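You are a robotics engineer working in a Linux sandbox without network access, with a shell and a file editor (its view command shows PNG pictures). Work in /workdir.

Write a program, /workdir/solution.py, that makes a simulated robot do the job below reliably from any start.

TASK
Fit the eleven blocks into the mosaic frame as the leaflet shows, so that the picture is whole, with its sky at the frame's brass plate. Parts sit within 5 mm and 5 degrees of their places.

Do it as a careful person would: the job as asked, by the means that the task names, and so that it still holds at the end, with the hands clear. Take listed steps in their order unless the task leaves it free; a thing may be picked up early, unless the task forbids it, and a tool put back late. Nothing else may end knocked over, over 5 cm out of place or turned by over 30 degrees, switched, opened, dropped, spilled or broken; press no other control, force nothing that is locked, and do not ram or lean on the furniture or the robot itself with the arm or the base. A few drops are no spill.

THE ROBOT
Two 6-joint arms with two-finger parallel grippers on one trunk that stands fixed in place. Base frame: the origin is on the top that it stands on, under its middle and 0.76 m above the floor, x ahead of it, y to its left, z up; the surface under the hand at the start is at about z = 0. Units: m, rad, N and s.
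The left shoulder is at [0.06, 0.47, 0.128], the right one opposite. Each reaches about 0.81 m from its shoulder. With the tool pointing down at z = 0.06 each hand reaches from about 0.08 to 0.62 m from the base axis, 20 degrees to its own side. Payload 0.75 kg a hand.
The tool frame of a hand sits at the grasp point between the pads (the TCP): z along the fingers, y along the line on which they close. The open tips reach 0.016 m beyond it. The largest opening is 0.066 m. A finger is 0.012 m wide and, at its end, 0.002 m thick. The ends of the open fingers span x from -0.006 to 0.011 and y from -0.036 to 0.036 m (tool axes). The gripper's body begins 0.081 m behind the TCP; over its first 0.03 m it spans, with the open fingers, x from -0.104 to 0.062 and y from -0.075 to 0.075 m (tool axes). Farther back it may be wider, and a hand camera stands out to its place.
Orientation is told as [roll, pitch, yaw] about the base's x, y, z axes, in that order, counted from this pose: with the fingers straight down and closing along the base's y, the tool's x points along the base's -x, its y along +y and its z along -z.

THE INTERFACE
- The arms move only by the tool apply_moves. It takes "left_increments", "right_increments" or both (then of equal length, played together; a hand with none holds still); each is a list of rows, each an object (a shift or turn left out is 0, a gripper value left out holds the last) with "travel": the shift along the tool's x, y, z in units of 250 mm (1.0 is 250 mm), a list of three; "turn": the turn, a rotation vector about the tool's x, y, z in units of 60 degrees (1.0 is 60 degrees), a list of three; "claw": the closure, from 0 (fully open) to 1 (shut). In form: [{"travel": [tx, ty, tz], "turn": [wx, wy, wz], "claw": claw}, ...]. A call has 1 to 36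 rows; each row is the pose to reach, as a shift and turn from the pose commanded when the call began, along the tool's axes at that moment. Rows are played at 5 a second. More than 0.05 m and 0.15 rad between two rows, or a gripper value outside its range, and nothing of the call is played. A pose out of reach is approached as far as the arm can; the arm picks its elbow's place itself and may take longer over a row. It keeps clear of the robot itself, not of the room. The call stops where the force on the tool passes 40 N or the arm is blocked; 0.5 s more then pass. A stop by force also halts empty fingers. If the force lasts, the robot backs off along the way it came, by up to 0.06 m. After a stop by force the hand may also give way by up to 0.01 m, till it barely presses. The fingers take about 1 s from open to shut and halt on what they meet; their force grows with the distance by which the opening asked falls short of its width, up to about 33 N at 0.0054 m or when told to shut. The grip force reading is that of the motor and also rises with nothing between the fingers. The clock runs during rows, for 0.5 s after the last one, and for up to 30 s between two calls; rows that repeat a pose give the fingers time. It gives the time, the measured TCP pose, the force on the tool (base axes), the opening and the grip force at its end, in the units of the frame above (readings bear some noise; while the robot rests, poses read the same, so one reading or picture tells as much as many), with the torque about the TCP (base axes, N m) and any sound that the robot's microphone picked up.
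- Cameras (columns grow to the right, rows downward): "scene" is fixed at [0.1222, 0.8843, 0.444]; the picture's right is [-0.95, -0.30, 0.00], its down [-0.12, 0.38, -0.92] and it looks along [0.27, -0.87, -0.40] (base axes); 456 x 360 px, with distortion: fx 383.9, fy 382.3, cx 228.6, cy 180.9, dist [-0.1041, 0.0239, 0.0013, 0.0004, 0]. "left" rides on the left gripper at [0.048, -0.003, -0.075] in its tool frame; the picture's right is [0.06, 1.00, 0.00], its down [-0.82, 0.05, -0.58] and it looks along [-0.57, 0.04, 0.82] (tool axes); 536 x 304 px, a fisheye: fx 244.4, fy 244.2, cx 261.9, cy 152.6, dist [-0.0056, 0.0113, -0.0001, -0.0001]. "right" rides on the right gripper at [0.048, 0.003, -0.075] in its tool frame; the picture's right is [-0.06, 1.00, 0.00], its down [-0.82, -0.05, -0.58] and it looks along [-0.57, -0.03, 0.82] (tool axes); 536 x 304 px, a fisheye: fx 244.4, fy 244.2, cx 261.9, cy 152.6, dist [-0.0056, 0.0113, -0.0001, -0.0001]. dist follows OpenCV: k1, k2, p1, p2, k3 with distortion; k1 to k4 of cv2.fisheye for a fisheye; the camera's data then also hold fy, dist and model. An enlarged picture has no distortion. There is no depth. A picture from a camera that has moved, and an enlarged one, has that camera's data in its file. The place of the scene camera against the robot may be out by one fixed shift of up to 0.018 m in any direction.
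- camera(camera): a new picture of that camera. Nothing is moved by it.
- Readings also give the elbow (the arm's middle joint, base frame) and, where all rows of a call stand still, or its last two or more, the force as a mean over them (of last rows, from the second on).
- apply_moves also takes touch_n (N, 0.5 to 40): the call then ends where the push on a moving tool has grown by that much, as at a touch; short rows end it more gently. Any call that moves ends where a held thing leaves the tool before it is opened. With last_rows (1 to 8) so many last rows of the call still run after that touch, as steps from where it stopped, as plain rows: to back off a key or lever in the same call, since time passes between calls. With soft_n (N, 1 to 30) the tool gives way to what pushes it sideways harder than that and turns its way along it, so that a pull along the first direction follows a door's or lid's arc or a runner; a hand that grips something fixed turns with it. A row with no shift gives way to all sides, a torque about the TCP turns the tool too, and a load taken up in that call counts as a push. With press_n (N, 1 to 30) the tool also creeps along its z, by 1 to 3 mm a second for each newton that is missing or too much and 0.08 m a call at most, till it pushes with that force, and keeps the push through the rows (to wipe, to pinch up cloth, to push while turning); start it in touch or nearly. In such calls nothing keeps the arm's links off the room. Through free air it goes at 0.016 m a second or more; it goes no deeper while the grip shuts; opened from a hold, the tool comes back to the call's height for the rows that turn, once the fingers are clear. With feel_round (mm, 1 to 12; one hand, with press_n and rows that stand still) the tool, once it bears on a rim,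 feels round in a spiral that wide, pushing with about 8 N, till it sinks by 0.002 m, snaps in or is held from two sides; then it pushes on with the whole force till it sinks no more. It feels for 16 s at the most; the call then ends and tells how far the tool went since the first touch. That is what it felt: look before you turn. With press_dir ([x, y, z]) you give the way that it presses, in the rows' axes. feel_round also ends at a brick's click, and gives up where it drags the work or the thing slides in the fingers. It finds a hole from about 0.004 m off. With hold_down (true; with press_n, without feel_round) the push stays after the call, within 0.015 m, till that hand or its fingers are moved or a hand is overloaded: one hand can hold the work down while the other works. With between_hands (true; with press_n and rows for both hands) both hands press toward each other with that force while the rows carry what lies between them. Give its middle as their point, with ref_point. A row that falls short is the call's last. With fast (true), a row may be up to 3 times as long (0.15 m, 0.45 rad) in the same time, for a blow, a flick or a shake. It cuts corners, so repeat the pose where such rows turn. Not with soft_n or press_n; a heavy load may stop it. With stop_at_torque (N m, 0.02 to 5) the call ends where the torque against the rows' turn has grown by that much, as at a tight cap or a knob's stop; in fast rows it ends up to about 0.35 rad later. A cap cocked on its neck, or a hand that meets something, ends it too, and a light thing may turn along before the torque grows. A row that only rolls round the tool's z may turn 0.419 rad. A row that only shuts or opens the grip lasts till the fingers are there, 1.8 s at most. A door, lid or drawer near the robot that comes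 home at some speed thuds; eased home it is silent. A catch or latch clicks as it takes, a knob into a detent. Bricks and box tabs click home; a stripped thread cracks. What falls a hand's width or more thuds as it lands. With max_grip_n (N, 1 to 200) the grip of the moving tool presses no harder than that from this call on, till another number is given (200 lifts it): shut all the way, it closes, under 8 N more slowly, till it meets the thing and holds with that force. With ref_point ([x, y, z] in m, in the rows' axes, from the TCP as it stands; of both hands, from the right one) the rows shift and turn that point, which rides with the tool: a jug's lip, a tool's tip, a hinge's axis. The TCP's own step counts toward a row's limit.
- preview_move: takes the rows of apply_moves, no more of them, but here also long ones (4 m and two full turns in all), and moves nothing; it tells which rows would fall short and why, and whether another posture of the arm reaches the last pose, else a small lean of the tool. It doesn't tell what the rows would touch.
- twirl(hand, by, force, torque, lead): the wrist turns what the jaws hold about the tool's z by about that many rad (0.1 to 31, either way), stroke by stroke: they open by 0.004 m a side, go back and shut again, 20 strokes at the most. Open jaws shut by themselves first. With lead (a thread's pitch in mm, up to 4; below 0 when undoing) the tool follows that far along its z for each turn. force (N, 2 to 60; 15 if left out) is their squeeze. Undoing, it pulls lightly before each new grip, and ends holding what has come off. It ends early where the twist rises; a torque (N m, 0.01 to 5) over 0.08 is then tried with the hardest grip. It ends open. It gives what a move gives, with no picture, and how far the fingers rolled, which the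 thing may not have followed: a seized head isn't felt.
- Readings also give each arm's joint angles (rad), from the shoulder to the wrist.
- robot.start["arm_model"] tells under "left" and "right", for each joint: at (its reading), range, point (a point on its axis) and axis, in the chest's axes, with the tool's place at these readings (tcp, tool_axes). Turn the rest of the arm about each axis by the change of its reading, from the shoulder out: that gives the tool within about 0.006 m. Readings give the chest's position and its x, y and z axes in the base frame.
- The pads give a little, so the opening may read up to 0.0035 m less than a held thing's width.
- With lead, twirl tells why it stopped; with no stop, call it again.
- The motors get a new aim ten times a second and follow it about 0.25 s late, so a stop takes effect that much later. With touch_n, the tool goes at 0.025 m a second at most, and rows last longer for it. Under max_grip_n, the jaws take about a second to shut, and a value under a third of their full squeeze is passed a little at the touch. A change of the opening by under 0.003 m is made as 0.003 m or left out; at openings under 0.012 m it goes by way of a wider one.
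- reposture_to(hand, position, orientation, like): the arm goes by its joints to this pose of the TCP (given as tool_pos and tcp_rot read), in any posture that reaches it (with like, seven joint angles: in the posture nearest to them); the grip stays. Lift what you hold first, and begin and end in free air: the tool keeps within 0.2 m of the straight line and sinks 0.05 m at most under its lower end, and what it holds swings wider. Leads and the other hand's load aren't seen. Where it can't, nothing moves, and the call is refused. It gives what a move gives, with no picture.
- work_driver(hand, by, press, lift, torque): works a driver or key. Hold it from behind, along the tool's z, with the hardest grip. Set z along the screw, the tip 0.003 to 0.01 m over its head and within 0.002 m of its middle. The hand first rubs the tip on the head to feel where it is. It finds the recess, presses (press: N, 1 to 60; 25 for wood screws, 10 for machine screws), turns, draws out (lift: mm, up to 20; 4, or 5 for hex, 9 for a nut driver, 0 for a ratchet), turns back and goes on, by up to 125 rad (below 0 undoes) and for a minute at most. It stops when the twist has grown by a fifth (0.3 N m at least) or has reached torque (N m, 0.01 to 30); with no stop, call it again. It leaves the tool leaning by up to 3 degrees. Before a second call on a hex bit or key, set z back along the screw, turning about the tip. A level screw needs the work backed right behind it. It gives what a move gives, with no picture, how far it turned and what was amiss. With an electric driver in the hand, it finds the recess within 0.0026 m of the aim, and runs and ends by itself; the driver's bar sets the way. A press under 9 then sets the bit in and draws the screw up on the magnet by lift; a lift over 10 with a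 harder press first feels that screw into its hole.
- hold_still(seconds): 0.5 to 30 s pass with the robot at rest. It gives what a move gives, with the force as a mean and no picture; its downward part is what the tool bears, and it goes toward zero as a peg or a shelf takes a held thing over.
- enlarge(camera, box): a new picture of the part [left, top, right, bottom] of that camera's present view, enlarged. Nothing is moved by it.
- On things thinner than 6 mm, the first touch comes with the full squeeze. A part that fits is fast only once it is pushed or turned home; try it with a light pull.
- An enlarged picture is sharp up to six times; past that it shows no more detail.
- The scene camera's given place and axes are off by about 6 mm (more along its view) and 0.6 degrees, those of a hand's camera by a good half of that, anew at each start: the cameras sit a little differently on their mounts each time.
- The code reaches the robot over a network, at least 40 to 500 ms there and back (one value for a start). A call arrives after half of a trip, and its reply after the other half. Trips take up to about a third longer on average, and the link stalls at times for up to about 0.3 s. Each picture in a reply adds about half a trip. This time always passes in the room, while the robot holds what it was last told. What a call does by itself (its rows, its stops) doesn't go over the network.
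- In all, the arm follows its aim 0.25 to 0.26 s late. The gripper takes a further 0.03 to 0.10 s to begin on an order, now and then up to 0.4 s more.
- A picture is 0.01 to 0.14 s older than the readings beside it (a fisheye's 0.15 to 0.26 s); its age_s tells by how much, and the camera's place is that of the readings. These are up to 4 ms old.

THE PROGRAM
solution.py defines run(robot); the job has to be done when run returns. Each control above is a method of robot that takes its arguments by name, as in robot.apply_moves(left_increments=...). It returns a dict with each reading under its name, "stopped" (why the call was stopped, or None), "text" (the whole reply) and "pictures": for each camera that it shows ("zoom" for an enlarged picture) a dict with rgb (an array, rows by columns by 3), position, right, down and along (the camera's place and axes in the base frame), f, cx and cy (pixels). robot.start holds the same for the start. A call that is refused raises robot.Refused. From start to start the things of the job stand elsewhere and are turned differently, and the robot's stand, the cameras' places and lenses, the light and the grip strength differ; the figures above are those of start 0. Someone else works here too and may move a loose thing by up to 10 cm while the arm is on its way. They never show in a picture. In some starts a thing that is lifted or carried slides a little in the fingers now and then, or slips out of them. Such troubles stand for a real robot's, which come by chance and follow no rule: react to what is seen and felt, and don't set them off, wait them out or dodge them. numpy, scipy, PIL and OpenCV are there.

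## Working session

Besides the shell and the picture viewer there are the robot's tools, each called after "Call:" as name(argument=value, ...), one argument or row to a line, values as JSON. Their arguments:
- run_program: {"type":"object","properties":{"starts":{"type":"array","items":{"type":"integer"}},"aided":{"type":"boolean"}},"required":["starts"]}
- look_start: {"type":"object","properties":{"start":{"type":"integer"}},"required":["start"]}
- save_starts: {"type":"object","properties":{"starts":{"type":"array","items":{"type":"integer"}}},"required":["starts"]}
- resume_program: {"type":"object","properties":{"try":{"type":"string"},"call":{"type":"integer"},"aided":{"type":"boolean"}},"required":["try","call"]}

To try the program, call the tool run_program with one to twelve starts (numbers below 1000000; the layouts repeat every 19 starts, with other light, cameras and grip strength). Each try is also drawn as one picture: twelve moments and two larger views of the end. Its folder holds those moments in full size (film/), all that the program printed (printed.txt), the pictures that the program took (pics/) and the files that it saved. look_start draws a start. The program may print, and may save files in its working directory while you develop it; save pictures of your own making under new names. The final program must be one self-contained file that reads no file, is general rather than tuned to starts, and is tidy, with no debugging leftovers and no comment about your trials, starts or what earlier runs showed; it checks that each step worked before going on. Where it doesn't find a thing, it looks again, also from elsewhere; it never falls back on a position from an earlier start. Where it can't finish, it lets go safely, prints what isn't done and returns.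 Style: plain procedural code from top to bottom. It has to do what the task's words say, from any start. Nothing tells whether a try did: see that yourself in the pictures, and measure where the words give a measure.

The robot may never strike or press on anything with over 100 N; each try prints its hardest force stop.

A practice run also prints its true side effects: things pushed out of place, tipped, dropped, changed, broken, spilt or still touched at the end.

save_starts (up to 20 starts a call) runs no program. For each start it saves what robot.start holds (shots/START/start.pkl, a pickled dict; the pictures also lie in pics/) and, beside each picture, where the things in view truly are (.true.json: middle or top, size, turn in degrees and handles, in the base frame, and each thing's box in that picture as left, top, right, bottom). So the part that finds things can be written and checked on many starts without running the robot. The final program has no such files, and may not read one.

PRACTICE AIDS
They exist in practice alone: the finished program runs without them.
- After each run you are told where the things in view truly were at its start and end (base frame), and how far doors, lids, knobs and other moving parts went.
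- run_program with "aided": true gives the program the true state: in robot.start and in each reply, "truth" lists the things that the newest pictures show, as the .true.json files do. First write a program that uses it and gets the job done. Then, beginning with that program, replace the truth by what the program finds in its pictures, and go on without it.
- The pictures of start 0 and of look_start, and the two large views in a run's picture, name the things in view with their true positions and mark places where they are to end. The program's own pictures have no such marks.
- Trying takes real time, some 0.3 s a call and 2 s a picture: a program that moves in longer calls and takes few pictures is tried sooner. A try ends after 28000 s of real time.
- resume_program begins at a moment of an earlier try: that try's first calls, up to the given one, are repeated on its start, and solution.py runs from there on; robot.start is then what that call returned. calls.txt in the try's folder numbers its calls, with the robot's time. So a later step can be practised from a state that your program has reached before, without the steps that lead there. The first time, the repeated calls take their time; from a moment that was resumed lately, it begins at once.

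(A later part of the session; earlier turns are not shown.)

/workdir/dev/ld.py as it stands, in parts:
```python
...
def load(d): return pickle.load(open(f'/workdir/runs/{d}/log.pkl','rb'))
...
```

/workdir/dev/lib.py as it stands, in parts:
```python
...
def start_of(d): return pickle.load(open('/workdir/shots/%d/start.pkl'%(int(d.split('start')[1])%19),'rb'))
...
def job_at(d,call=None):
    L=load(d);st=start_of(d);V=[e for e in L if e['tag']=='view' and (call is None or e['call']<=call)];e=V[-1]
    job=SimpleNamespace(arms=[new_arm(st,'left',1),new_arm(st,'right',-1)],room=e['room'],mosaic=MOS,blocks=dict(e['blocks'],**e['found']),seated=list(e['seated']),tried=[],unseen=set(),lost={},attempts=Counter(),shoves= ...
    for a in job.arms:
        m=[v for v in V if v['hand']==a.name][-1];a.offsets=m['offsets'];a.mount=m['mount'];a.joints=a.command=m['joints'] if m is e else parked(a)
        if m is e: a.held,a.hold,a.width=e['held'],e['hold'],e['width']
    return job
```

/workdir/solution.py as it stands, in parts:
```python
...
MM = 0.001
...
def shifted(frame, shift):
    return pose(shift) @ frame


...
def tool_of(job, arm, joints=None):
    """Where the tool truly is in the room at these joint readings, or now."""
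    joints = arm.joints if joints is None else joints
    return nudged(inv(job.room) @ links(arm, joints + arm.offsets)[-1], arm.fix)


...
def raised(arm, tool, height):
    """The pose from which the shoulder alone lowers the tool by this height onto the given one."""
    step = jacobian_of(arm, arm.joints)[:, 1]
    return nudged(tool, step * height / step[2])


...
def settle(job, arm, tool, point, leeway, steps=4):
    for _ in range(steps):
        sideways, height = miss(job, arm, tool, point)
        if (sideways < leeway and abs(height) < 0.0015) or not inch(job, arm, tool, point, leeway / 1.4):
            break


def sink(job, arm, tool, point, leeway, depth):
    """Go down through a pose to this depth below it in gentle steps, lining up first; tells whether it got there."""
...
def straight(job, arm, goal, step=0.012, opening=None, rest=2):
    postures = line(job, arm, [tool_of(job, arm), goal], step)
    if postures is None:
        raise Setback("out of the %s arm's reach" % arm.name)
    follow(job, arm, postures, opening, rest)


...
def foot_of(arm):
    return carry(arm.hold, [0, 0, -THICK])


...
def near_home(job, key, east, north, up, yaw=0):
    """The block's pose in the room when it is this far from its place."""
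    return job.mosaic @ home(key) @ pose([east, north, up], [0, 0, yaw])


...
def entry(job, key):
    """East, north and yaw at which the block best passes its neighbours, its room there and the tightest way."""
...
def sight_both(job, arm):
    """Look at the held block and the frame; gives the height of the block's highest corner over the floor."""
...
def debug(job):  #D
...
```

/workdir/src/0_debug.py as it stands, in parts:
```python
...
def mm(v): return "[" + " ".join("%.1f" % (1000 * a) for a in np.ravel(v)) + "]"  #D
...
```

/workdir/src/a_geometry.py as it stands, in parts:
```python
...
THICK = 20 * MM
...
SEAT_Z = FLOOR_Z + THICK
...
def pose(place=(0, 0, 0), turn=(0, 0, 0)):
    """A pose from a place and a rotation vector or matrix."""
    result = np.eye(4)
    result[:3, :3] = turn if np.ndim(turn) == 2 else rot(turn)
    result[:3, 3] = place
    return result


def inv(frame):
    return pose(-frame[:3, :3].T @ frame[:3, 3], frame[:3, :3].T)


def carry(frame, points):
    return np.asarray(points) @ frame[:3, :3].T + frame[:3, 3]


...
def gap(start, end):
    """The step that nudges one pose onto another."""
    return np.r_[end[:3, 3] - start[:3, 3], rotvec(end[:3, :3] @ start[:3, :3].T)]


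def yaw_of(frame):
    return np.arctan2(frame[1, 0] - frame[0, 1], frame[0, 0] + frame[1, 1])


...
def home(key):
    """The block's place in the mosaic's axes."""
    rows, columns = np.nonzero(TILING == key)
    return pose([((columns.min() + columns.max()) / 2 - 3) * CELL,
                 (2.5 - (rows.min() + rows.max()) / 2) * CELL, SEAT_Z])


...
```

```bash
cd /workdir/dev; cat > t72.py <<'E'
from lib import *
import re
for r in sys.argv[1:]:
  for d in sorted(glob.glob('../runs/%s_*'%r)):
    d=os.path.basename(d)
    try:L=load(d)
    except Exception: continue
    T={};out=[]
    for i,e in enumerate(L):
        if e['tag']=='view':T.update(e['truth'])
        if e['tag']=='view' and e['held']=='N' and 'frame_fit' in e and e['found'].get('N') is not None and 'T' in e['frame_fit'].places:
            hold=inv(e['camera']@inv(e['mount']))@e['found']['N']
            now=e['frame_fit'].camera@inv(e['mount'])@hold
            h=now[2,3]-SEAT_Z
            if not .021<h<.028: continue
            P=e['frame_fit'].places
            def rel(p,k): 
                g=gap(home('N')@pose([0,0,-THICK]),home(k)@inv(P[k])@p@pose([0,0,-THICK]))*1000;return g
            path=[]
            for m in L[i+1:]:
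                if m['tag']!='move':break
                path.append(m['tool']@hold)
            z=[rel(p,'T')[2] for p in path]
            j=next((j for j,a in enumerate(z) if a<20.8),None)
            if j is None: continue
            ok=min(z)<17.5
            g=rel(path[j],'T');gm=rel(path[j],'m');g0=rel(path[j-1] if j else now,'T')
            tn=np.array(T['notched mosaic block']['centre'][:2])-T['tee mosaic block']['centre'][:2];en=(carry(now,[0,0,-.01])-carry(P['T'],[0,0,-.01]))[:2]
            print(d,e['call'],e['hand'][0],'%4.0f'%np.degrees(yaw_of(e['camera'])),'ok  ' if ok else 'FAIL','before',mm(g0[:3]),'at',mm(g),'m',mm(gm[0]),'bias',mm(en-tn))
E
python3 t72.py 046 047 049 050 051 | cut -c1-150
```

```text
046_start380 382 l   96 ok   before [2732.7 897.5 24711.6] at [2385.6 632.0 18782.7 -16270.8 9560.8 16787.7] m [-2019.1] bias [-0.5 0.5]
046_start381 384 l   95 ok   before [1388.2 167.3 22148.8] at [1576.0 -707.9 19801.6 -1244.1 1514.8 13927.2] m [-1692.5] bias [-0.8 -0.4]
046_start382 388 l   96 ok   before [2637.6 413.3 20976.4] at [2538.9 416.6 20776.4 -13268.5 9640.4 12422.8] m [-145.3] bias [-0.5 0.0]
046_start383 352 l   97 ok   before [2203.2 -44.4 23252.9] at [3809.7 117.5 19507.1 -3788.8 8207.0 14258.9] m [-457.7] bias [-0.6 0.1]
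046_start384 386 l  100 ok   before [1817.5 363.3 21995.6] at [3073.1 980.2 18656.4 -12681.2 17157.8 14448.5] m [-276.8] bias [0.2 -0.6]
046_start385 401 l  100 ok   before [2071.3 531.8 21475.8] at [1806.3 -1251.2 14946.7 -23539.7 10768.9 7850.6] m [-3300.6] bias [0.2 0.1]
046_start386 344 l    4 ok   before [1221.2 711.5 23792.1] at [395.2 815.5 19888.1 -3234.9 5766.3 32543.5] m [1080.6] bias [-0.7 -0.4]
046_start388 348 l   93 ok   before [1251.6 891.0 21084.9] at [1834.2 -321.6 14617.7 -1936.6 18825.3 15652.4] m [-1053.4] bias [0.4 -0.5]
046_start389 401 l  100 ok   before [3947.7 -1499.2 23028.0] at [2190.9 -560.6 19339.3 -22078.1 27922.4 11608.5] m [-2665.6] bias [0.1 0.6]
046_start390 300 l -160 ok   before [1701.9 1036.3 21067.5] at [570.9 277.8 20034.0 -22952.1 36649.6 26229.0] m [1409.9] bias [-0.5 0.1]
046_start391 331 l  -89 ok   before [2937.4 11.9 24034.8] at [1416.1 121.8 17129.0 1163.5 16836.1 10408.2] m [-2176.0] bias [-0.2 0.2]
047_start387 392 l   98 ok   before [2522.6 654.2 24550.7] at [2038.7 331.9 18304.0 -12460.4 8877.1 11274.2] m [-1316.7] bias [-0.5 0.4]
047_start392 329 l    3 ok   before [1105.5 232.2 20855.6] at [517.7 95.9 14528.2 -14094.9 15126.1 22238.6] m [-516.9] bias [0.1 -0.7]
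047_start393 392 l  104 ok   before [3066.1 500.2 23693.5] at [3469.1 707.8 20555.3 -32711.8 20727.2 17292.8] m [-61.2] bias [-0.3 -0.4]
047_start394 390 l   91 ok   before [1511.8 186.1 21370.9] at [3510.0 220.0 17570.7 -7599.0 2388.1 13782.9] m [1054.3] bias [-0.4 -0.2]
047_start395 403 l   -1 ok   before [2107.6 -173.1 25346.7] at [1143.2 398.7 17661.8 -28311.1 19560.5 16256.7] m [-828.1] bias [-0.0 0.2]
047_start396 398 l  100 ok   before [2665.2 434.4 24095.2] at [2141.0 71.7 19117.4 -20986.8 25191.1 2900.5] m [-3006.6] bias [-0.4 0.2]
047_start397 356 l    2 ok   before [1324.0 -35.3 22297.4] at [88.6 1001.6 16568.4 -22172.7 31709.1 28888.8] m [-54.1] bias [0.1 0.2]
047_start398 374 l    2 ok   before [544.5 -466.2 24012.0] at [1507.6 217.4 19155.4 -4286.3 -9408.3 21258.0] m [-865.3] bias [-0.4 0.5]
047_start402 422 l   97 ok   before [2884.9 900.2 25039.6] at [1823.2 484.2 18779.2 -15973.3 8079.0 18072.1] m [-2553.3] bias [0.1 0.2]
047_start406 442 l   96 ok   before [2915.8 1520.0 23484.8] at [1047.5 -136.8 17662.1 -6806.5 16642.2 18579.6] m [-1575.8] bias [0.7 0.4]
047_start425 398 l   95 ok   before [2224.0 475.5 23471.0] at [881.9 2316.5 19233.6 -5765.2 9083.2 22149.2] m [-2958.0] bias [-0.1 -0.1]
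049_start400 365 l   99 ok   before [1954.2 1264.9 25006.0] at [1344.7 566.2 18374.8 -19982.3 23602.2 27077.4] m [-711.2] bias [0.5 -0.1]
049_start419 422 l   98 ok   before [1609.6 27.9 22373.1] at [2013.3 -165.3 16097.4 -17573.2 28221.0 20449.7] m [-1441.5] bias [0.7 -0.8]
049_start437 380 l   97 ok   before [2769.5 287.8 24667.1] at [962.8 547.5 18897.4 -5504.8 6669.8 18461.7] m [-2674.6] bias [0.4 -0.7]
049_start438 353 l  102 ok   before [1544.5 366.6 25386.0] at [1431.9 205.9 17941.9 -23787.2 30144.7 19284.0] m [483.4] bias [-0.6 0.3]
049_start440 421 l   97 ok   before [2143.7 369.1 25097.7] at [1655.8 148.1 17039.9 -17728.5 11920.9 14158.5] m [-2705.0] bias [-0.2 -0.7]
049_start442 396 l   98 ok   before [2684.4 846.4 23694.8] at [2882.5 293.7 18705.5 5766.9 7394.2 9400.2] m [-2149.6] bias [-0.3 0.1]
049_start444 402 l  101 ok   before [2608.1 369.5 22874.2] at [2061.6 90.1 18560.3 -1806.4 24938.2 19023.8] m [-738.1] bias [0.1 0.2]
049_start445 313 l  100 ok   before [1021.6 976.0 23892.3] at [1540.5 -388.4 15969.1 -33665.4 28924.0 28126.9] m [2093.9] bias [0.2 -0.5]
049_start450 400 l   93 ok   before [1514.4 1334.3 22285.1] at [-219.8 748.3 19077.2 15990.3 -1802.6 45224.9] m [785.7] bias [0.5 -0.3]
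049_start451 374 l   92 ok   before [2557.8 -53.1 23764.9] at [2502.2 -357.8 19864.6 202.4 6750.8 14814.7] m [-1340.0] bias [-0.3 0.4]
049_start452 417 l    0 FAIL before [1377.4 -1630.2 23823.3] at [2339.3 -643.9 19753.7 -27527.9 57491.6 16949.7] m [1367.2] bias [-0.7 -1.0]
049_start452 422 l    1 ok   before [1160.7 425.8 23180.5] at [3187.2 362.3 19681.3 -27361.4 55312.2 25620.1] m [2038.2] bias [-0.8 -0.5]
049_start455 335 l    1 ok   before [2344.0 379.6 25288.9] at [1809.5 460.3 19324.0 -18890.5 23371.1 17545.9] m [-963.1] bias [-0.8 -0.2]
050_start444 392 l   99 ok   before [1815.2 553.2 22481.4] at [1784.7 496.0 18749.9 -4654.1 22583.5 20241.2] m [-1179.7] bias [-0.5 -0.2]
050_start445 306 l   98 ok   before [2162.9 1489.8 28645.0] at [1030.8 812.7 20447.8 -19561.6 20520.1 34069.5] m [1958.9] bias [-0.0 -0.5]
050_start451 366 l   93 ok   before [2694.0 -130.2 23923.4] at [1482.4 -435.9 19801.8 -12758.3 13357.5 13987.3] m [-2574.2] bias [-0.8 0.2]
050_start460 390 l   99 ok   before [2095.2 955.5 23659.1] at [2449.7 743.4 19003.1 -3537.7 4850.5 18119.4] m [-883.1] bias [-0.2 -0.1]
050_start461 444 l  103 ok   before [2853.5 733.1 22575.4] at [2680.5 489.2 17013.5 -29575.8 20047.7 21634.3] m [679.3] bias [-0.5 -0.8]
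050_start462 381 l    3 ok   before [1676.6 1000.0 22584.0] at [1166.7 818.0 16311.8 -4543.0 17724.5 27287.9] m [46.2] bias [-0.4 0.6]
050_start464 365 l  -89 FAIL before [1077.4 568.7 22573.3] at [1123.8 836.3 19771.3 -17691.9 11255.1 28440.0] m [211.7] bias [-0.4 -1.0]
050_start464 383 l  -88 FAIL before [1075.6 1993.9 22257.2] at [-1156.6 3052.8 19593.3 -10041.3 20286.3 30770.8] m [-1624.8] bias [0.3 0.8]
050_start464 403 l  -82 FAIL before [1659.7 1888.7 25063.7] at [-619.9 3976.4 19993.5 -2035.6 10402.5 35457.1] m [-621.6] bias [-0.7 -0.3]
050_start464 474 l  -93 FAIL before [-26.5 2781.3 21046.3] at [364.8 2538.4 20321.5 -12792.6 23416.9 17259.2] m [-739.9] bias [-0.3 -0.9]
050_start464 490 l  -89 FAIL before [1452.5 950.0 22518.2] at [800.2 2132.3 20276.2 -13994.4 15427.1 11437.8] m [-70.3] bias [-0.1 0.0]
050_start464 510 l  -83 FAIL before [-1184.7 4625.3 22364.8] at [-1201.6 2775.5 20403.5 -12336.1 2756.7 -5027.6] m [-2637.0] bias [0.3 -0.7]
050_start464 592 l  -84 FAIL before [-220.1 3240.7 22988.2] at [-578.5 3770.7 20469.1 -2926.9 10393.1 6564.7] m [-1189.3] bias [-0.6 -0.1]
050_start465 361 l   97 ok   before [3079.9 656.0 25157.5] at [3069.6 -1206.9 19199.6 -4410.9 18460.4 7222.8] m [-334.9] bias [0.5 -0.4]
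050_start466 306 l    3 ok   before [893.9 151.1 21886.8] at [1429.1 294.5 15706.0 -8854.7 826.2 23195.1] m [130.8] bias [0.2 0.5]
050_start467 349 l  -87 FAIL before [1839.5 746.1 21293.8] at [2066.4 850.8 19116.0 5618.7 -10676.0 30123.7] m [53.2] bias [-0.8 0.2]
050_start467 367 l  -88 ok   before [1574.2 -84.0 23151.6] at [606.5 1326.1 16933.6 -10020.9 19278.9 23765.5] m [-1482.9] bias [-0.7 -0.2]
050_start468 330 l    3 ok   before [2932.8 344.8 24541.2] at [2295.2 715.4 18763.6 -4228.5 18400.7 19742.9] m [-448.9] bias [-0.4 0.7]
050_start472 390 l   94 ok   before [2088.3 692.7 24906.6] at [2515.4 892.3 20524.5 -6104.7 -3661.9 12001.8] m [-1793.1] bias [-0.2 -0.0]
051_start461 475 l   98 ok   before [2396.8 213.1 21872.8] at [1610.4 -412.3 17861.9 -27008.4 22200.0 10791.1] m [-2582.6] bias [0.1 0.1]
051_start464 339 l  -87 ok   before [1360.8 598.9 25560.8] at [1724.2 1164.0 20392.5 -4310.1 4080.6 32588.7] m [1803.6] bias [-0.3 -0.7]
051_start473 298 l    1 ok   before [1185.3 764.0 21279.1] at [656.8 804.6 16329.6 -21766.2 11702.2 21815.1] m [-85.1] bias [0.2 0.7]
051_start474 347 l    2 ok   before [1579.4 857.9 24304.4] at [1026.3 254.1 20484.2 -25593.0 13651.6 31359.8] m [1164.7] bias [-0.2 -0.2]
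051_start475 365 l   99 ok   before [2016.7 1305.9 23278.3] at [2132.8 -37.5 18413.0 -26000.9 9775.3 20712.2] m [-966.2] bias [0.5 -0.1]
051_start476 371 l   99 ok   before [2205.0 768.6 23880.1] at [1787.7 398.8 15783.7 -15272.7 15912.4 12806.8] m [-2711.7] bias [0.1 0.1]
051_start477 383 l   95 ok   before [1872.8 257.1 24512.1] at [2082.2 113.7 18555.7 -12304.2 4538.6 13167.9] m [-312.7] bias [-0.7 -0.4]
051_start478 422 l   97 ok   before [2265.8 366.7 23222.4] at [2237.1 510.5 17174.2 -23661.1 14961.5 6437.1] m [-1083.0] bias [-0.1 -0.4]
051_start479 404 l  -91 FAIL before [2725.1 509.1 24843.2] at [2040.2 22.5 20115.3 3080.6 1914.5 15659.7] m [-2149.2] bias [-1.3 -0.5]
051_start479 421 l  -90 FAIL before [1587.1 394.1 23273.5] at [2874.5 857.6 19814.1 -13511.5 15823.5 16105.3] m [-744.0] bias [-0.5 -0.4]
051_start479 438 l  -87 FAIL before [2071.4 -801.4 25335.9] at [1858.0 32.9 20049.7 -15981.3 9041.2 22597.3] m [-1346.3] bias [-0.4 -0.6]
051_start479 474 l  -86 FAIL before [1146.2 1037.4 21640.6] at [1258.2 313.4 20173.0 13060.9 -899.8 16100.0] m [-1612.1] bias [-0.3 -0.0]
051_start479 493 l  -88 ok   before [3797.0 1159.7 22745.0] at [2744.1 754.4 19706.5 -13440.6 23338.5 24018.9] m [-505.9] bias [-0.1 -0.8]
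051_start479 510 l  -80 FAIL before [1474.6 250.8 23756.1] at [2405.2 968.9 20317.9 -21933.4 21968.7 18195.4] m [-647.5] bias [0.4 -0.7]
051_start479 546 l  -92 FAIL before [3673.8 378.3 24043.8] at [3645.6 78.0 20321.4 2504.1 13242.4 16459.6] m [253.4] bias [-0.6 -0.3]
051_start479 561 l  -88 FAIL before [1989.4 883.9 23060.1] at [1523.9 1096.3 20073.4 -15281.4 11560.4 19841.3] m [-1305.5] bias [-0.3 -0.6]
051_start479 575 l  -87 FAIL before [2425.0 -104.5 25049.0] at [2540.4 -17.4 20503.8 -10786.0 14782.6 21272.8] m [16.5] bias [-0.3 -0.2]
051_start479 611 l  -92 FAIL before [1557.1 -67.8 23066.0] at [2030.1 238.9 19764.9 -8193.9 19068.1 16572.1] m [-343.3] bias [-0.1 -0.4]
051_start479 627 l  -88 FAIL before [3496.8 699.0 23307.1] at [2095.0 123.1 19973.1 -9191.2 20269.4 14906.0] m [324.8] bias [-0.7 -0.0]
051_start479 642 l  -88 FAIL before [2048.6 1577.7 23453.3] at [891.1 721.4 19759.2 -16706.3 26605.3 20546.3] m [-317.5] bias [-0.7 0.4]
051_start479 690 l  -85 FAIL before [2998.3 -146.5 25086.8] at [2452.4 701.3 20468.5 544.2 -2097.6 12702.3] m [-462.2] bias [0.1 -0.7]
051_start479 704 l  -90 FAIL before [2332.9 778.5 23444.3] at [1643.4 433.5 19892.2 -19769.8 17838.8 10398.3] m [-1017.8] bias [-0.7 -0.2]
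051_start479 721 l  -85 FAIL before [2870.3 -375.8 24488.4] at [2673.1 783.4 19945.6 -6209.4 6357.9 10293.6] m [264.7] bias [-0.4 0.1]
051_start479 759 l  -87 ok   before [2041.6 -383.3 25449.5] at [1000.9 878.6 20790.8 1275.2 4672.4 8506.7] m [-1160.9] bias [-0.1 -0.7]
051_start480 396 l   97 ok   before [2128.7 966.3 24918.9] at [2711.8 222.9 18784.4 -8151.9 16451.7 15165.7] m [-1691.6] bias [0.1 -0.2]
051_start482 394 l   94 ok   before [2738.0 287.2 25064.7] at [1623.5 266.2 17790.9 -14339.9 4542.9 6924.9] m [-2778.9] bias [0.6 -0.7]
051_start488 386 l   99 ok   before [3296.3 557.4 25365.0] at [2463.5 942.6 20087.6 -8085.8 13060.5 15455.4] m [-1559.2] bias [-0.4 -0.7]
```

```bash
cd /workdir; ls dev/h_*; cat dev/h_right.py | head -40; cat build.sh; sed -n 395,412p runs/051_start479/calls.txt | cut -c1-150; ls runs/051_start479
```

```text
dev/h_body.py
dev/h_data.py
dev/h_drop.py
dev/h_free.py
dev/h_fric.py
dev/h_keep.py
dev/h_right.py


def righten(job, key):
    for arm in job.arms:
        if arm.held: put_aside(job, arm)
    if not search(job, [key], job.lost.get(key)): raise Setback("not found " + key)
    say(job, "STATE", key, round(np.degrees(tilt_of(job.blocks[key]))), job.off(key, job.blocks[key]))
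    if tilt_of(job.blocks[key]) < TILTED: return True
    steps = plan(job, key)
    if not steps:
        say(job, "SETBACK", "no plan", key); return True
    if is_upright(steps[1].tool): return True
    take_on(job, key, *steps)
    return False


def assemble(job):
    persist(job, 2, stand_by)
    for arm in job.arms: persist(job, 3, calibrate, arm)
    persist(job, 2, search, list(NAMES))
    rng = np.random.default_rng(int(job.robot.start["pictures"]["left"]["rgb"].sum()))
    for key in rng.permutation(list(NAMES))[:6]:
        key = str(key)
        job.lost.pop(key, None)
        persist(job, 2, tumble, key, rng)
        if key in job.lost: say(job, "RESULT", key, persist(job, 6, righten, key))
    return False
#!/bin/bash
# build.sh [final]: joins src/ into solution.py
cd /workdir
python - "$1" <<'PY'
import glob,sys,re
final=sys.argv[1]=='final'
parts=[open(f).read().rstrip('\n') for f in sorted(glob.glob('src/[a-z]_*.py'))]
text='\n\n\n'.join(parts)+'\n'
if final:
    text=''.join(l for l in text.splitlines(True) if not l.rstrip().endswith('#D'))
else:
    text+='\n\n'+open('src/0_debug.py').read()
open('solution.py','w').write(text)
compile(text,'solution.py','exec');print(len(text.splitlines()),'lines')
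PY
395 557.6 s apply_moves
396 558.8 s apply_moves
397 560.4 s apply_moves
398 560.4 s enlarge
399 563.5 s apply_moves
400 563.5 s enlarge
401 564.7 s apply_moves
402 565.7 s apply_moves
403 566.6 s apply_moves
404 566.7 s enlarge
405 567.8 s apply_moves
406 568.8 s apply_moves
407 569.8 s apply_moves
408 570.7 s apply_moves
409 571.7 s apply_moves
410 572.7 s apply_moves
411 576.6 s apply_moves
412 576.7 s enlarge
calls.txt
film
film.png
log.pkl
pics
printed.txt
say.txt
solution.py
```

```bash
cd /workdir; sed -n 1,150p src/f_plan.py
```

```text
# ---------------------------------------------------------------- choosing a grip

DEPTH = 8.5 * MM
BITE = 6 * MM  # how far the higher finger of a skew grip reaches down
PLAY = 6 * MM  # how far the fingers open to let go
HOVER = 0.036


def spans(spots, x):
    """The stretches of cells that the line at x crosses, as their middles and lengths."""
    ys = np.sort(spots[np.abs(spots[:, 0] - x) < CELL / 2, 1])
    stretches = np.split(ys, np.nonzero(np.diff(ys) > 1.5 * CELL)[0] + 1)
    return {(round(stretch.mean(), 5), len(stretch)) for stretch in stretches if len(stretch)}


def squared(tool):
    """The tool's pose in the block's axes once the pads have turned the block flat against them."""
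    closing = tool[:3, 1]
    normal = np.trunc(closing / np.abs(closing).max())
    turn = np.cross(closing, normal) / np.sinc(np.arccos(min(closing @ normal, 1)) / np.pi)
    return nudged(tool @ pose(TIP), np.r_[0, 0, 0, turn]) @ pose(-TIP)


def new_grip(tip, turn, width, cost, spare=0.015, least=0.0017, aside=0, slack=0):
    """A grip, with the tool's pose in the block's axes before and after the fingers close.

    The open fingers, which may stand aside of the block's middle, need the least room; slack may be lacking at a pinch.
    """
    tool = pose(tip, turn) @ pose(-TIP)
    return SimpleNamespace(tool=tool @ pose([0, aside, 0]), closed=squared(tool), width=width, cost=cost,
                           opening=min(width + spare, WIDEST), least=least, slack=slack, draw=0)


def side_grips(key, pitches=(0, -15, 15, -28, 28, -40, 38)):
    """Ways to hold the block by two opposite sides; at a pitch over 90 degrees the hand comes from its back."""
    result = []
    for quarter in range(4):
        turn = rot([0, 0, quarter * np.pi / 2])
        spots = CELLS[key] @ turn[:2, :2]
        for x in np.arange(spots[:, 0].min() - 0.007, spots[:, 0].max() + 0.008, 0.007):
            for y, count in sorted(spans(spots, x - 0.006) & spans(spots, x + 0.006)):
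                for pitch in np.radians(pitches) if count < 3 else ():
                    slant, depth = np.arcsin(np.sin(pitch)), DEPTH - 0.004 * abs(np.arcsin(np.sin(pitch)))
                    cost = [20, 8] @ np.abs([x, y] - spots.mean(0)) + (3.5 if slant < 0 else 2.5) * slant ** 2
                    result.append(new_grip(turn @ [x, y, -depth if np.cos(pitch) > 0 else depth - THICK],
                                           turn @ rot([0, pitch, 0]) @ DOWN, count * CELL - 2 * INSET, cost))
    return result


def skews():
    """Attitudes in which the open fingers straddle one cell though turned and rolled off its sides.

    Each comes with the tips' depth and sideways shift, the opening and the two spots that the pads touch first.
    """
    flanks = np.array([(side * (0.005 + taper * up), 0, -up) for side, taper in ((-1, 0.36), (1, 0.22))
                       for up in np.arange(0, 0.02, MM)])
    yaws, rolls, pitches = (0, -12, 12, -20, 20, -28, 28, -36, 36), range(-18, 19, 3), (-45, -40, -25, 25, 34, 41)
    for angles in np.radians(list(product(yaws, rolls, pitches))):
        turn = Rotation.from_euler("ZXY", angles).as_matrix() @ DOWN
        pad, closing = flanks @ turn.T, turn[:, 1]
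        bite = pad[pad[:, 2] < pad[:, 2].min() + BITE + MM]
        touches = bite[[bite[:, 1].argmin(), bite[:, 1].argmax()]]
        travels = ((CELL / 2 - INSET) * np.array([1, -1]) - touches[:, 1]) / closing[1]
        opening = np.ptp(travels) + 0.006 / closing[1]
        depth = BITE + pad[:, 2].min() + (travels * closing[2]).max()
        if opening < WIDEST and BITE + opening * abs(closing[2]) < THICK:
            yield (turn, depth, travels.mean(), opening, (touches + travels[:, None] * closing) * [1, 1, 0],
                   angles ** 2 @ [1, 3, 0.5])


def skew_grips(job, key):
    """Ways to take a narrow part of the block in a tight spot, where it has room to swing square with the pads."""
    place, scene, own = job.blocks[key], scenery(job, covers_of(job, key)), block_boxes(key, np.eye(4))
    solids, rim = np.vstack([scene.low, scene.tall]), at_height(walk(outline(key), 0.005)[0], -0.005)
    plains, result = [grip for grip in side_grips(key, [0]) if grip.width < CELL], []
    for (turn, depth, aside, opening, touches, cost), plain in product(skews(), plains):
        base = plain.tool @ pose(TIP - [0, 0, DEPTH], DOWN)
        grip = new_grip(carry(base, [0, 0, -depth]), base[:3, :3] @ turn, plain.width, plain.cost + cost,
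                        opening - plain.width, aside=aside, slack=0.012)
        swung = carry(place @ grip.tool @ inv(grip.closed), rim)
        if distances(carry(base, np.vstack([touches + [x, 0, -MM] for x in (-0.005, 0.005)])), own).max() < MM:
            draws = [draw for draw in (0.04, 0.025, 0.012, 0) if distance(swung - [draw, 0, 0], solids) > 0.002]
            if draws:
                grip.draw = draws[0]
                result.append(grip)
    return result


def face_grips(key, place):
    """Ways to hold a block that leans or stands by its print and its back; in the last, one finger wedges in."""
    result, uphill = [], place[2, :3] * [1, 1, 0] / np.sin(tilt_of(place))
    spots = at_height(SPOTS[key], -THICK / 2)
    ways = [(roll, 0.015 + 0.01 * abs(roll), 0.0017) for roll in (0, -0.25, 0.25, -0.5, 0.5)] + [(0.25, 0.008, -0.005)]
    for spot in spots[spots @ uphill > (spots @ uphill).max() - 0.02]:
        lever = np.linalg.norm(np.cross(spot - np.r_[CELLS[key].mean(0), -THICK / 2], uphill))
        tip = spot + (CELL / 2 - INSET - DEPTH) * uphill
        for side, pitch, (roll, spare, least) in product((1, -1), np.radians([0, -15, 15, -28, 28]), ways):
            across = np.array([0, 0, side])
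            turn = np.c_[np.cross(uphill, across), across, -uphill] @ rot([0, pitch, 0]) @ rot([roll * side, 0, 0])
            cost = 1 + 1000 * lever ** 2 + 3 * pitch ** 2 + 3 * abs(roll) + (least < 0)
            result.append(new_grip(tip, turn, THICK, cost, spare, least))
    return result


def grips(key, place):
    """Ways to hold the block as it lies."""
    tilt = tilt_of(place)
    return ((side_grips(key) if tilt < ASKEW else [])
            + (side_grips(key, (135, 225)) if tilt > np.pi - ASKEW else [])
            + (face_grips(key, place) if TILTED < tilt < np.pi - TILTED else []))


def is_upright(tool):
    """Whether a tool with this pose in the block's axes holds it by its sides, from above its print."""
    return abs(tool[2, 1]) < 0.5 and tool[2, 2] < 0


def release(key, place, tool):
    """Where a tool with this pose in the block's axes lets go of it to leave it at a level place.

    Held by its faces, the block is stood aslant on an edge, so that it falls on its
    back. Held from its back, it is stood on a side, to be taken by its faces next.
    """
    if is_upright(tool):
        return place @ tool
    way = np.r_[max(standing_sides(key), key=lambda side: side @ tool[:2, 2]), 0]
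    edge = max(at_height(outline(key), -THICK), key=lambda corner: corner @ way)
    angle, back = (0.79, 0) if abs(tool[2, 1]) > 0.5 else (np.pi / 2, 0.025)
    return place @ pose(edge - back * way, tipped(way, angle)) @ pose(-edge) @ tool


def strain(job, arm, scene, tools, extra, least, slack=0):
    """A cost for passing through these poses that grows near joint limits and obstacles; infinite if impossible."""
    postures = [posture(job, arm, tool) for tool in tools]
    if any(joints is None for joints in postures) or np.ptp(postures, axis=0).max() > 1:
        return np.inf
    cost = 0
    for joints in postures:
        body, fingers = room_for(job, arm, scene, joints, extra)
        lack, margin = max(-body, 2 * (least - fingers), 0), margins(joints)
        if lack > slack:
            return np.inf
        cost = max(cost, 60 * max(0.012 - body, 0) + 150 * max(3 * least - fingers, 0) + 200 * lack
                   + 3 * max(0.35 - margin[2], 0) + 8 * max(0.1 - margin.min(), 0))
    return cost


def pick_cost(job, arm, scene, tool, grip, slack=0):
    tools = [tool @ pose([0, 0, -back]) for back in (0, 0.02, 0.05)] + [shifted(tool, [-grip.draw, 0, 0.025])]
    return strain(job, arm, scene, tools, finger_points(grip.opening), grip.least, grip.slack + slack)
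```

```bash
cd /workdir/dev; cat > mkstate.py <<'E'
from lib import *
d,call=sys.argv[1],int(sys.argv[2])
L=load(d);job=job_at(d,call)
n=0
for i,e in enumerate(L):
    if e['tag']=='view' and e['call']==call: break
for a in job.arms:
    m=[m for m in L[:i] if m['tag']=='move' and m['hand']==a.name][-1];a.command=m['command'];a.way=m['way'];a.joints=m['joints']
job.blocks.pop(e['held'],None)
S=dict(job=job.__dict__,pictures=start_of(d)['pictures'])
import base64,zlib
for p in S['pictures'].values(): p['rgb']=np.zeros((len(p['rgb']),1))
open('state.py','w').write('\nSTATE=%r\n'%base64.b64encode(zlib.compress(pickle.dumps(S))))
E
python3 mkstate.py 051_start479 404
cat > h_nose.py <<'E'


def run(robot):
    import base64, zlib
    S = pickle.loads(zlib.decompress(base64.b64decode(STATE)))
    job = SimpleNamespace(**S["job"], robot=robot, frame_seen=True, shaken=False, trouble="none",
                          doubt=np.diag([0.001, 0.001, 0.0005, 0.001, 0.001, 0.002] + [0.004] * 12) ** 2)
    debug(job)
    job.robot.start = dict(robot.start, pictures=S["pictures"])
    arm, key = job.arms[0], "N"
    def rel(other="T"):
        return gap(home(key) @ pose([0, 0, -THICK]), home(other) @ inv(job.blocks[other]) @ tool_of(job, arm) @ arm.hold @ pose([0, 0, -THICK]))
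    def true():
        t = job.truth(); a, b = t["notched mosaic block"], t["tee mosaic block"]
        return mm(MOS_[:3, :3].T @ (np.array(a["centre"]) - b["centre"]) - (home(key) - home("T"))[:3, 3]), a["yaw"], b["yaw"], a["tilt"]
    MOS_ = job.mosaic
    for north in (0, -1, -2, 1, -0.5, -1.5, 0.5, -1, 0, -2):
        sight_both(job, arm)
        shift, room, tightest = entry(job, key)
        shift[1] += north * MM
        tool = near_home(job, key, *shift[:2], THICK, shift[2]) @ inv(arm.hold)
        settle(job, arm, raised(arm, tool, 0.005), foot_of(arm), 0.001)
        settle(job, arm, raised(arm, tool, 0.0015), foot_of(arm), 0.0007)
        sight_both(job, arm)
        print(north, "above", mm(rel()), *true())
        ok = sink(job, arm, tool, foot_of(arm), 0.0007, 0.005)
        read = rel()
        sight_both(job, arm)
        print("  ", ok, "read", mm(read), "seen", mm(rel()), "m", mm(rel("m")[0]), *true(), job.reply["left_wrist_force"])
        straight(job, arm, shifted(tool_of(job, arm), [0, 0, 0.014]))
    pickle.dump(job.log, open("log.pkl", "wb"))
E
cd ..; ./build.sh; cat dev/state.py dev/h_nose.py >> solution.py
```

```text
2230 lines
```

Call:
resume_program(
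  try="051_start479",
  call=404,
  aided=true,
)

```text
start 479: the program ran to its end; ended at 695 s after 150 calls; force stops 0; side effects: mosaic notched is still touched; picture: runs/052_start479/film.png
truly, at the start (base frame, m): square mosaic block middle [0.29, -0.355, 0.019], turned -178.0 degrees; short mosaic block middle [0.41, -0.353, 0.019], turned 30.0 degrees; middling mosaic block middle [0.374, -0.265, 0.019], turned -72.0 degrees; corner mosaic block middle [0.158, -0.337, 0.01], turned -121.0 degrees; hook mosaic block middle [0.25, -0.201, 0.019], turned 118.0 degrees; tee mosaic block middle [0.408, 0.185, 0.019], turned 89.0 degrees; notched mosaic block middle [0.292, 0.273, 0.019], turned -88.0 degrees; thick mosaic block middle [0.408, -0.185, 0.019], turned 91.0 degrees; long mosaic block middle [0.269, 0.375, 0.019], turned -178.0 degrees; zigzag mosaic block middle [0.273, 0.187, 0.019], turned -100.0 degrees; boot mosaic block middle [0.408, 0.273, 0.019], turned 90.0 degrees; drying box door middle [0.501, -0.226, 0.127], turned to 0.0 degrees (shut 0.0, open 110.0); mosaic frame middle [0.35, 0.0, 0.021], turned -90.0 degrees; mosaic work board middle [0.35, 0.0, 0.008], turned -90.0 degrees; mosaic leaflet middle [0.555, 0.18, 0.143], turned -90.0 degrees; drying box knob middle [0.494, -0.404, 0.08], turned to -35.0 degrees (shut -35.0, open 35.0)
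truly, at the end (base frame, m): square mosaic block middle [0.407, 0.071, 0.031], turned -90.0 degrees; short mosaic block middle [0.408, 0.028, 0.031], turned -90.0 degrees; middling mosaic block middle [0.393, -0.002, 0.031], turned -89.0 degrees; corner mosaic block middle [0.407, -0.043, 0.031], turned -89.0 degrees; hook mosaic block middle [0.393, -0.07, 0.031], turned -90.0 degrees; tee mosaic block middle [0.337, 0.07, 0.031], turned -89.0 degrees; notched mosaic block middle [0.339, 0.041, 0.058], turned -90.0 degrees; thick mosaic block middle [0.338, -0.043, 0.031], turned -90.0 degrees; long mosaic block middle [0.269, 0.375, 0.019], turned -178.0 degrees; zigzag mosaic block middle [0.273, 0.187, 0.019], turned -100.0 degrees; boot mosaic block middle [0.408, 0.273, 0.019], turned 90.0 degrees; mosaic frame middle [0.351, 0.0, 0.021], turned -90.0 degrees; mosaic work board middle [0.35, 0.0, 0.008], turned -90.0 degrees; drying box plug middle [0.42, -0.598, 0.16], turned 180.0 degrees; drying box knob middle [0.494, -0.404, 0.08], turned to -35.0 degrees (shut -35.0, open 35.0); mosaic leaflet middle [0.555, 0.18, 0.143], turned -90.0 degrees
truly, parts that move: drying box door turns from 0 (shut) to 110 (open) degrees: 0 at the start, 0 to 0 on the way, 0 at the end; drying box knob turns from -35 (shut) to 35 (open) degrees: -35 at the start, -35 to -35 on the way, -35 at the end
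0 above [1.6 3.0 21.0 11.2 4.3 16.8] [1.0 4.0 21.0] -89.0 -90.0 1
   True read [1.4 -0.3 14.9 6.4 16.0 12.9] seen [-0.1 0.6 14.9 6.4 17.0 0.8] m [-3.9] [-0.0 1.0 15.0] -90.0 -89.0 1 [-2.9, 2.6, 2.0]
-1 above [1.3 0.8 20.3 -3.0 34.0 12.6] [2.0 1.0 20.0] -89.0 -89.0 2
   True read [0.9 -1.5 13.7 -19.5 42.0 10.8] seen [-0.2 0.7 14.1 -18.4 42.2 5.7] m [-4.0] [-0.0 1.0 14.0] -89.0 -89.0 3 [-1.8, 3.7, 1.0]
-2 above [1.1 0.4 20.6 -40.6 59.6 22.5] [2.0 1.0 21.0] -89.0 -90.0 4
   True read [2.3 -1.7 15.1 -44.6 58.3 16.7] seen [1.2 -0.1 15.1 -44.7 60.3 16.5] m [-2.9] [2.0 -0.0 15.0] -89.0 -90.0 4 [1.5, -2.1, 3.0]
1 above [2.8 3.7 22.9 -29.0 75.5 10.6] [2.0 3.0 23.0] -90.0 -90.0 5
   False read [3.6 1.5 18.6 -31.7 58.2 14.8] seen [1.9 2.7 19.1 -30.7 61.9 5.2] m [-2.4] [1.0 3.0 18.0] -89.0 -90.0 4 [7.6, -12.3, 4.9]
-0.5 above [1.1 1.5 22.1 -43.7 64.2 9.8] [2.0 2.0 21.0] -90.0 -90.0 5
   True read [1.9 0.5 14.3 -35.8 68.7 14.8] seen [0.1 0.1 13.6 -53.9 77.6 3.2] m [-3.3] [0.0 1.0 14.0] -89.0 -89.0 6 [1.1, -2.3, 2.7]
-1.5 above [1.4 0.9 22.0 -46.5 85.7 1.0] [1.0 2.0 22.0] -89.0 -89.0 5
   True read [1.0 -2.1 14.7 -53.6 91.9 4.3] seen [0.2 -0.3 14.7 -52.0 94.6 3.1] m [-3.4] [0.0 1.0 15.0] -89.0 -89.0 6 [8.1, -11.7, -1.5]
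0.5 above [1.8 3.1 23.5 -44.6 102.5 4.1] [2.0 4.0 24.0] -89.0 -89.0 6
   False read [4.8 0.2 19.9 -40.0 91.6 4.2] seen [3.7 3.4 19.7 30.8 87.0 2.7] m [0.5] [4.0 4.0 20.0] -89.0 -89.0 5 [-3.9, 3.7, 7.8]
-1 above [1.1 1.0 22.2 -41.3 70.6 1.3] [1.0 2.0 23.0] -90.0 -89.0 4
   True read [2.7 -1.0 13.5 -41.9 67.3 -2.1] seen [1.8 0.3 13.7 -37.2 63.6 -10.2] m [-1.0] [2.0 1.0 14.0] -90.0 -89.0 4 [-3.3, 3.9, 1.2]
0 above [1.9 1.3 22.9 -41.6 70.2 -18.8] [2.0 3.0 23.0] -90.0 -89.0 5
   False read [4.0 -0.0 20.1 -26.6 68.6 -16.5] seen [3.8 2.7 19.8 34.6 68.7 -26.2] m [0.3] [2.0 3.0 19.0] -90.0 -89.0 5 [7.1, -10.7, 11.3]
-2 above [1.5 -1.1 22.7 -28.6 42.7 -18.8] [2.0 -1.0 22.0] -90.0 -89.0 3
   True read [1.4 -2.9 15.1 -30.9 50.2 -22.9] seen [0.8 -0.2 15.3 -26.9 45.7 -18.6] m [-1.7] [1.0 1.0 15.0] -90.0 -89.0 3 [2.0, -2.9, 2.2]
```

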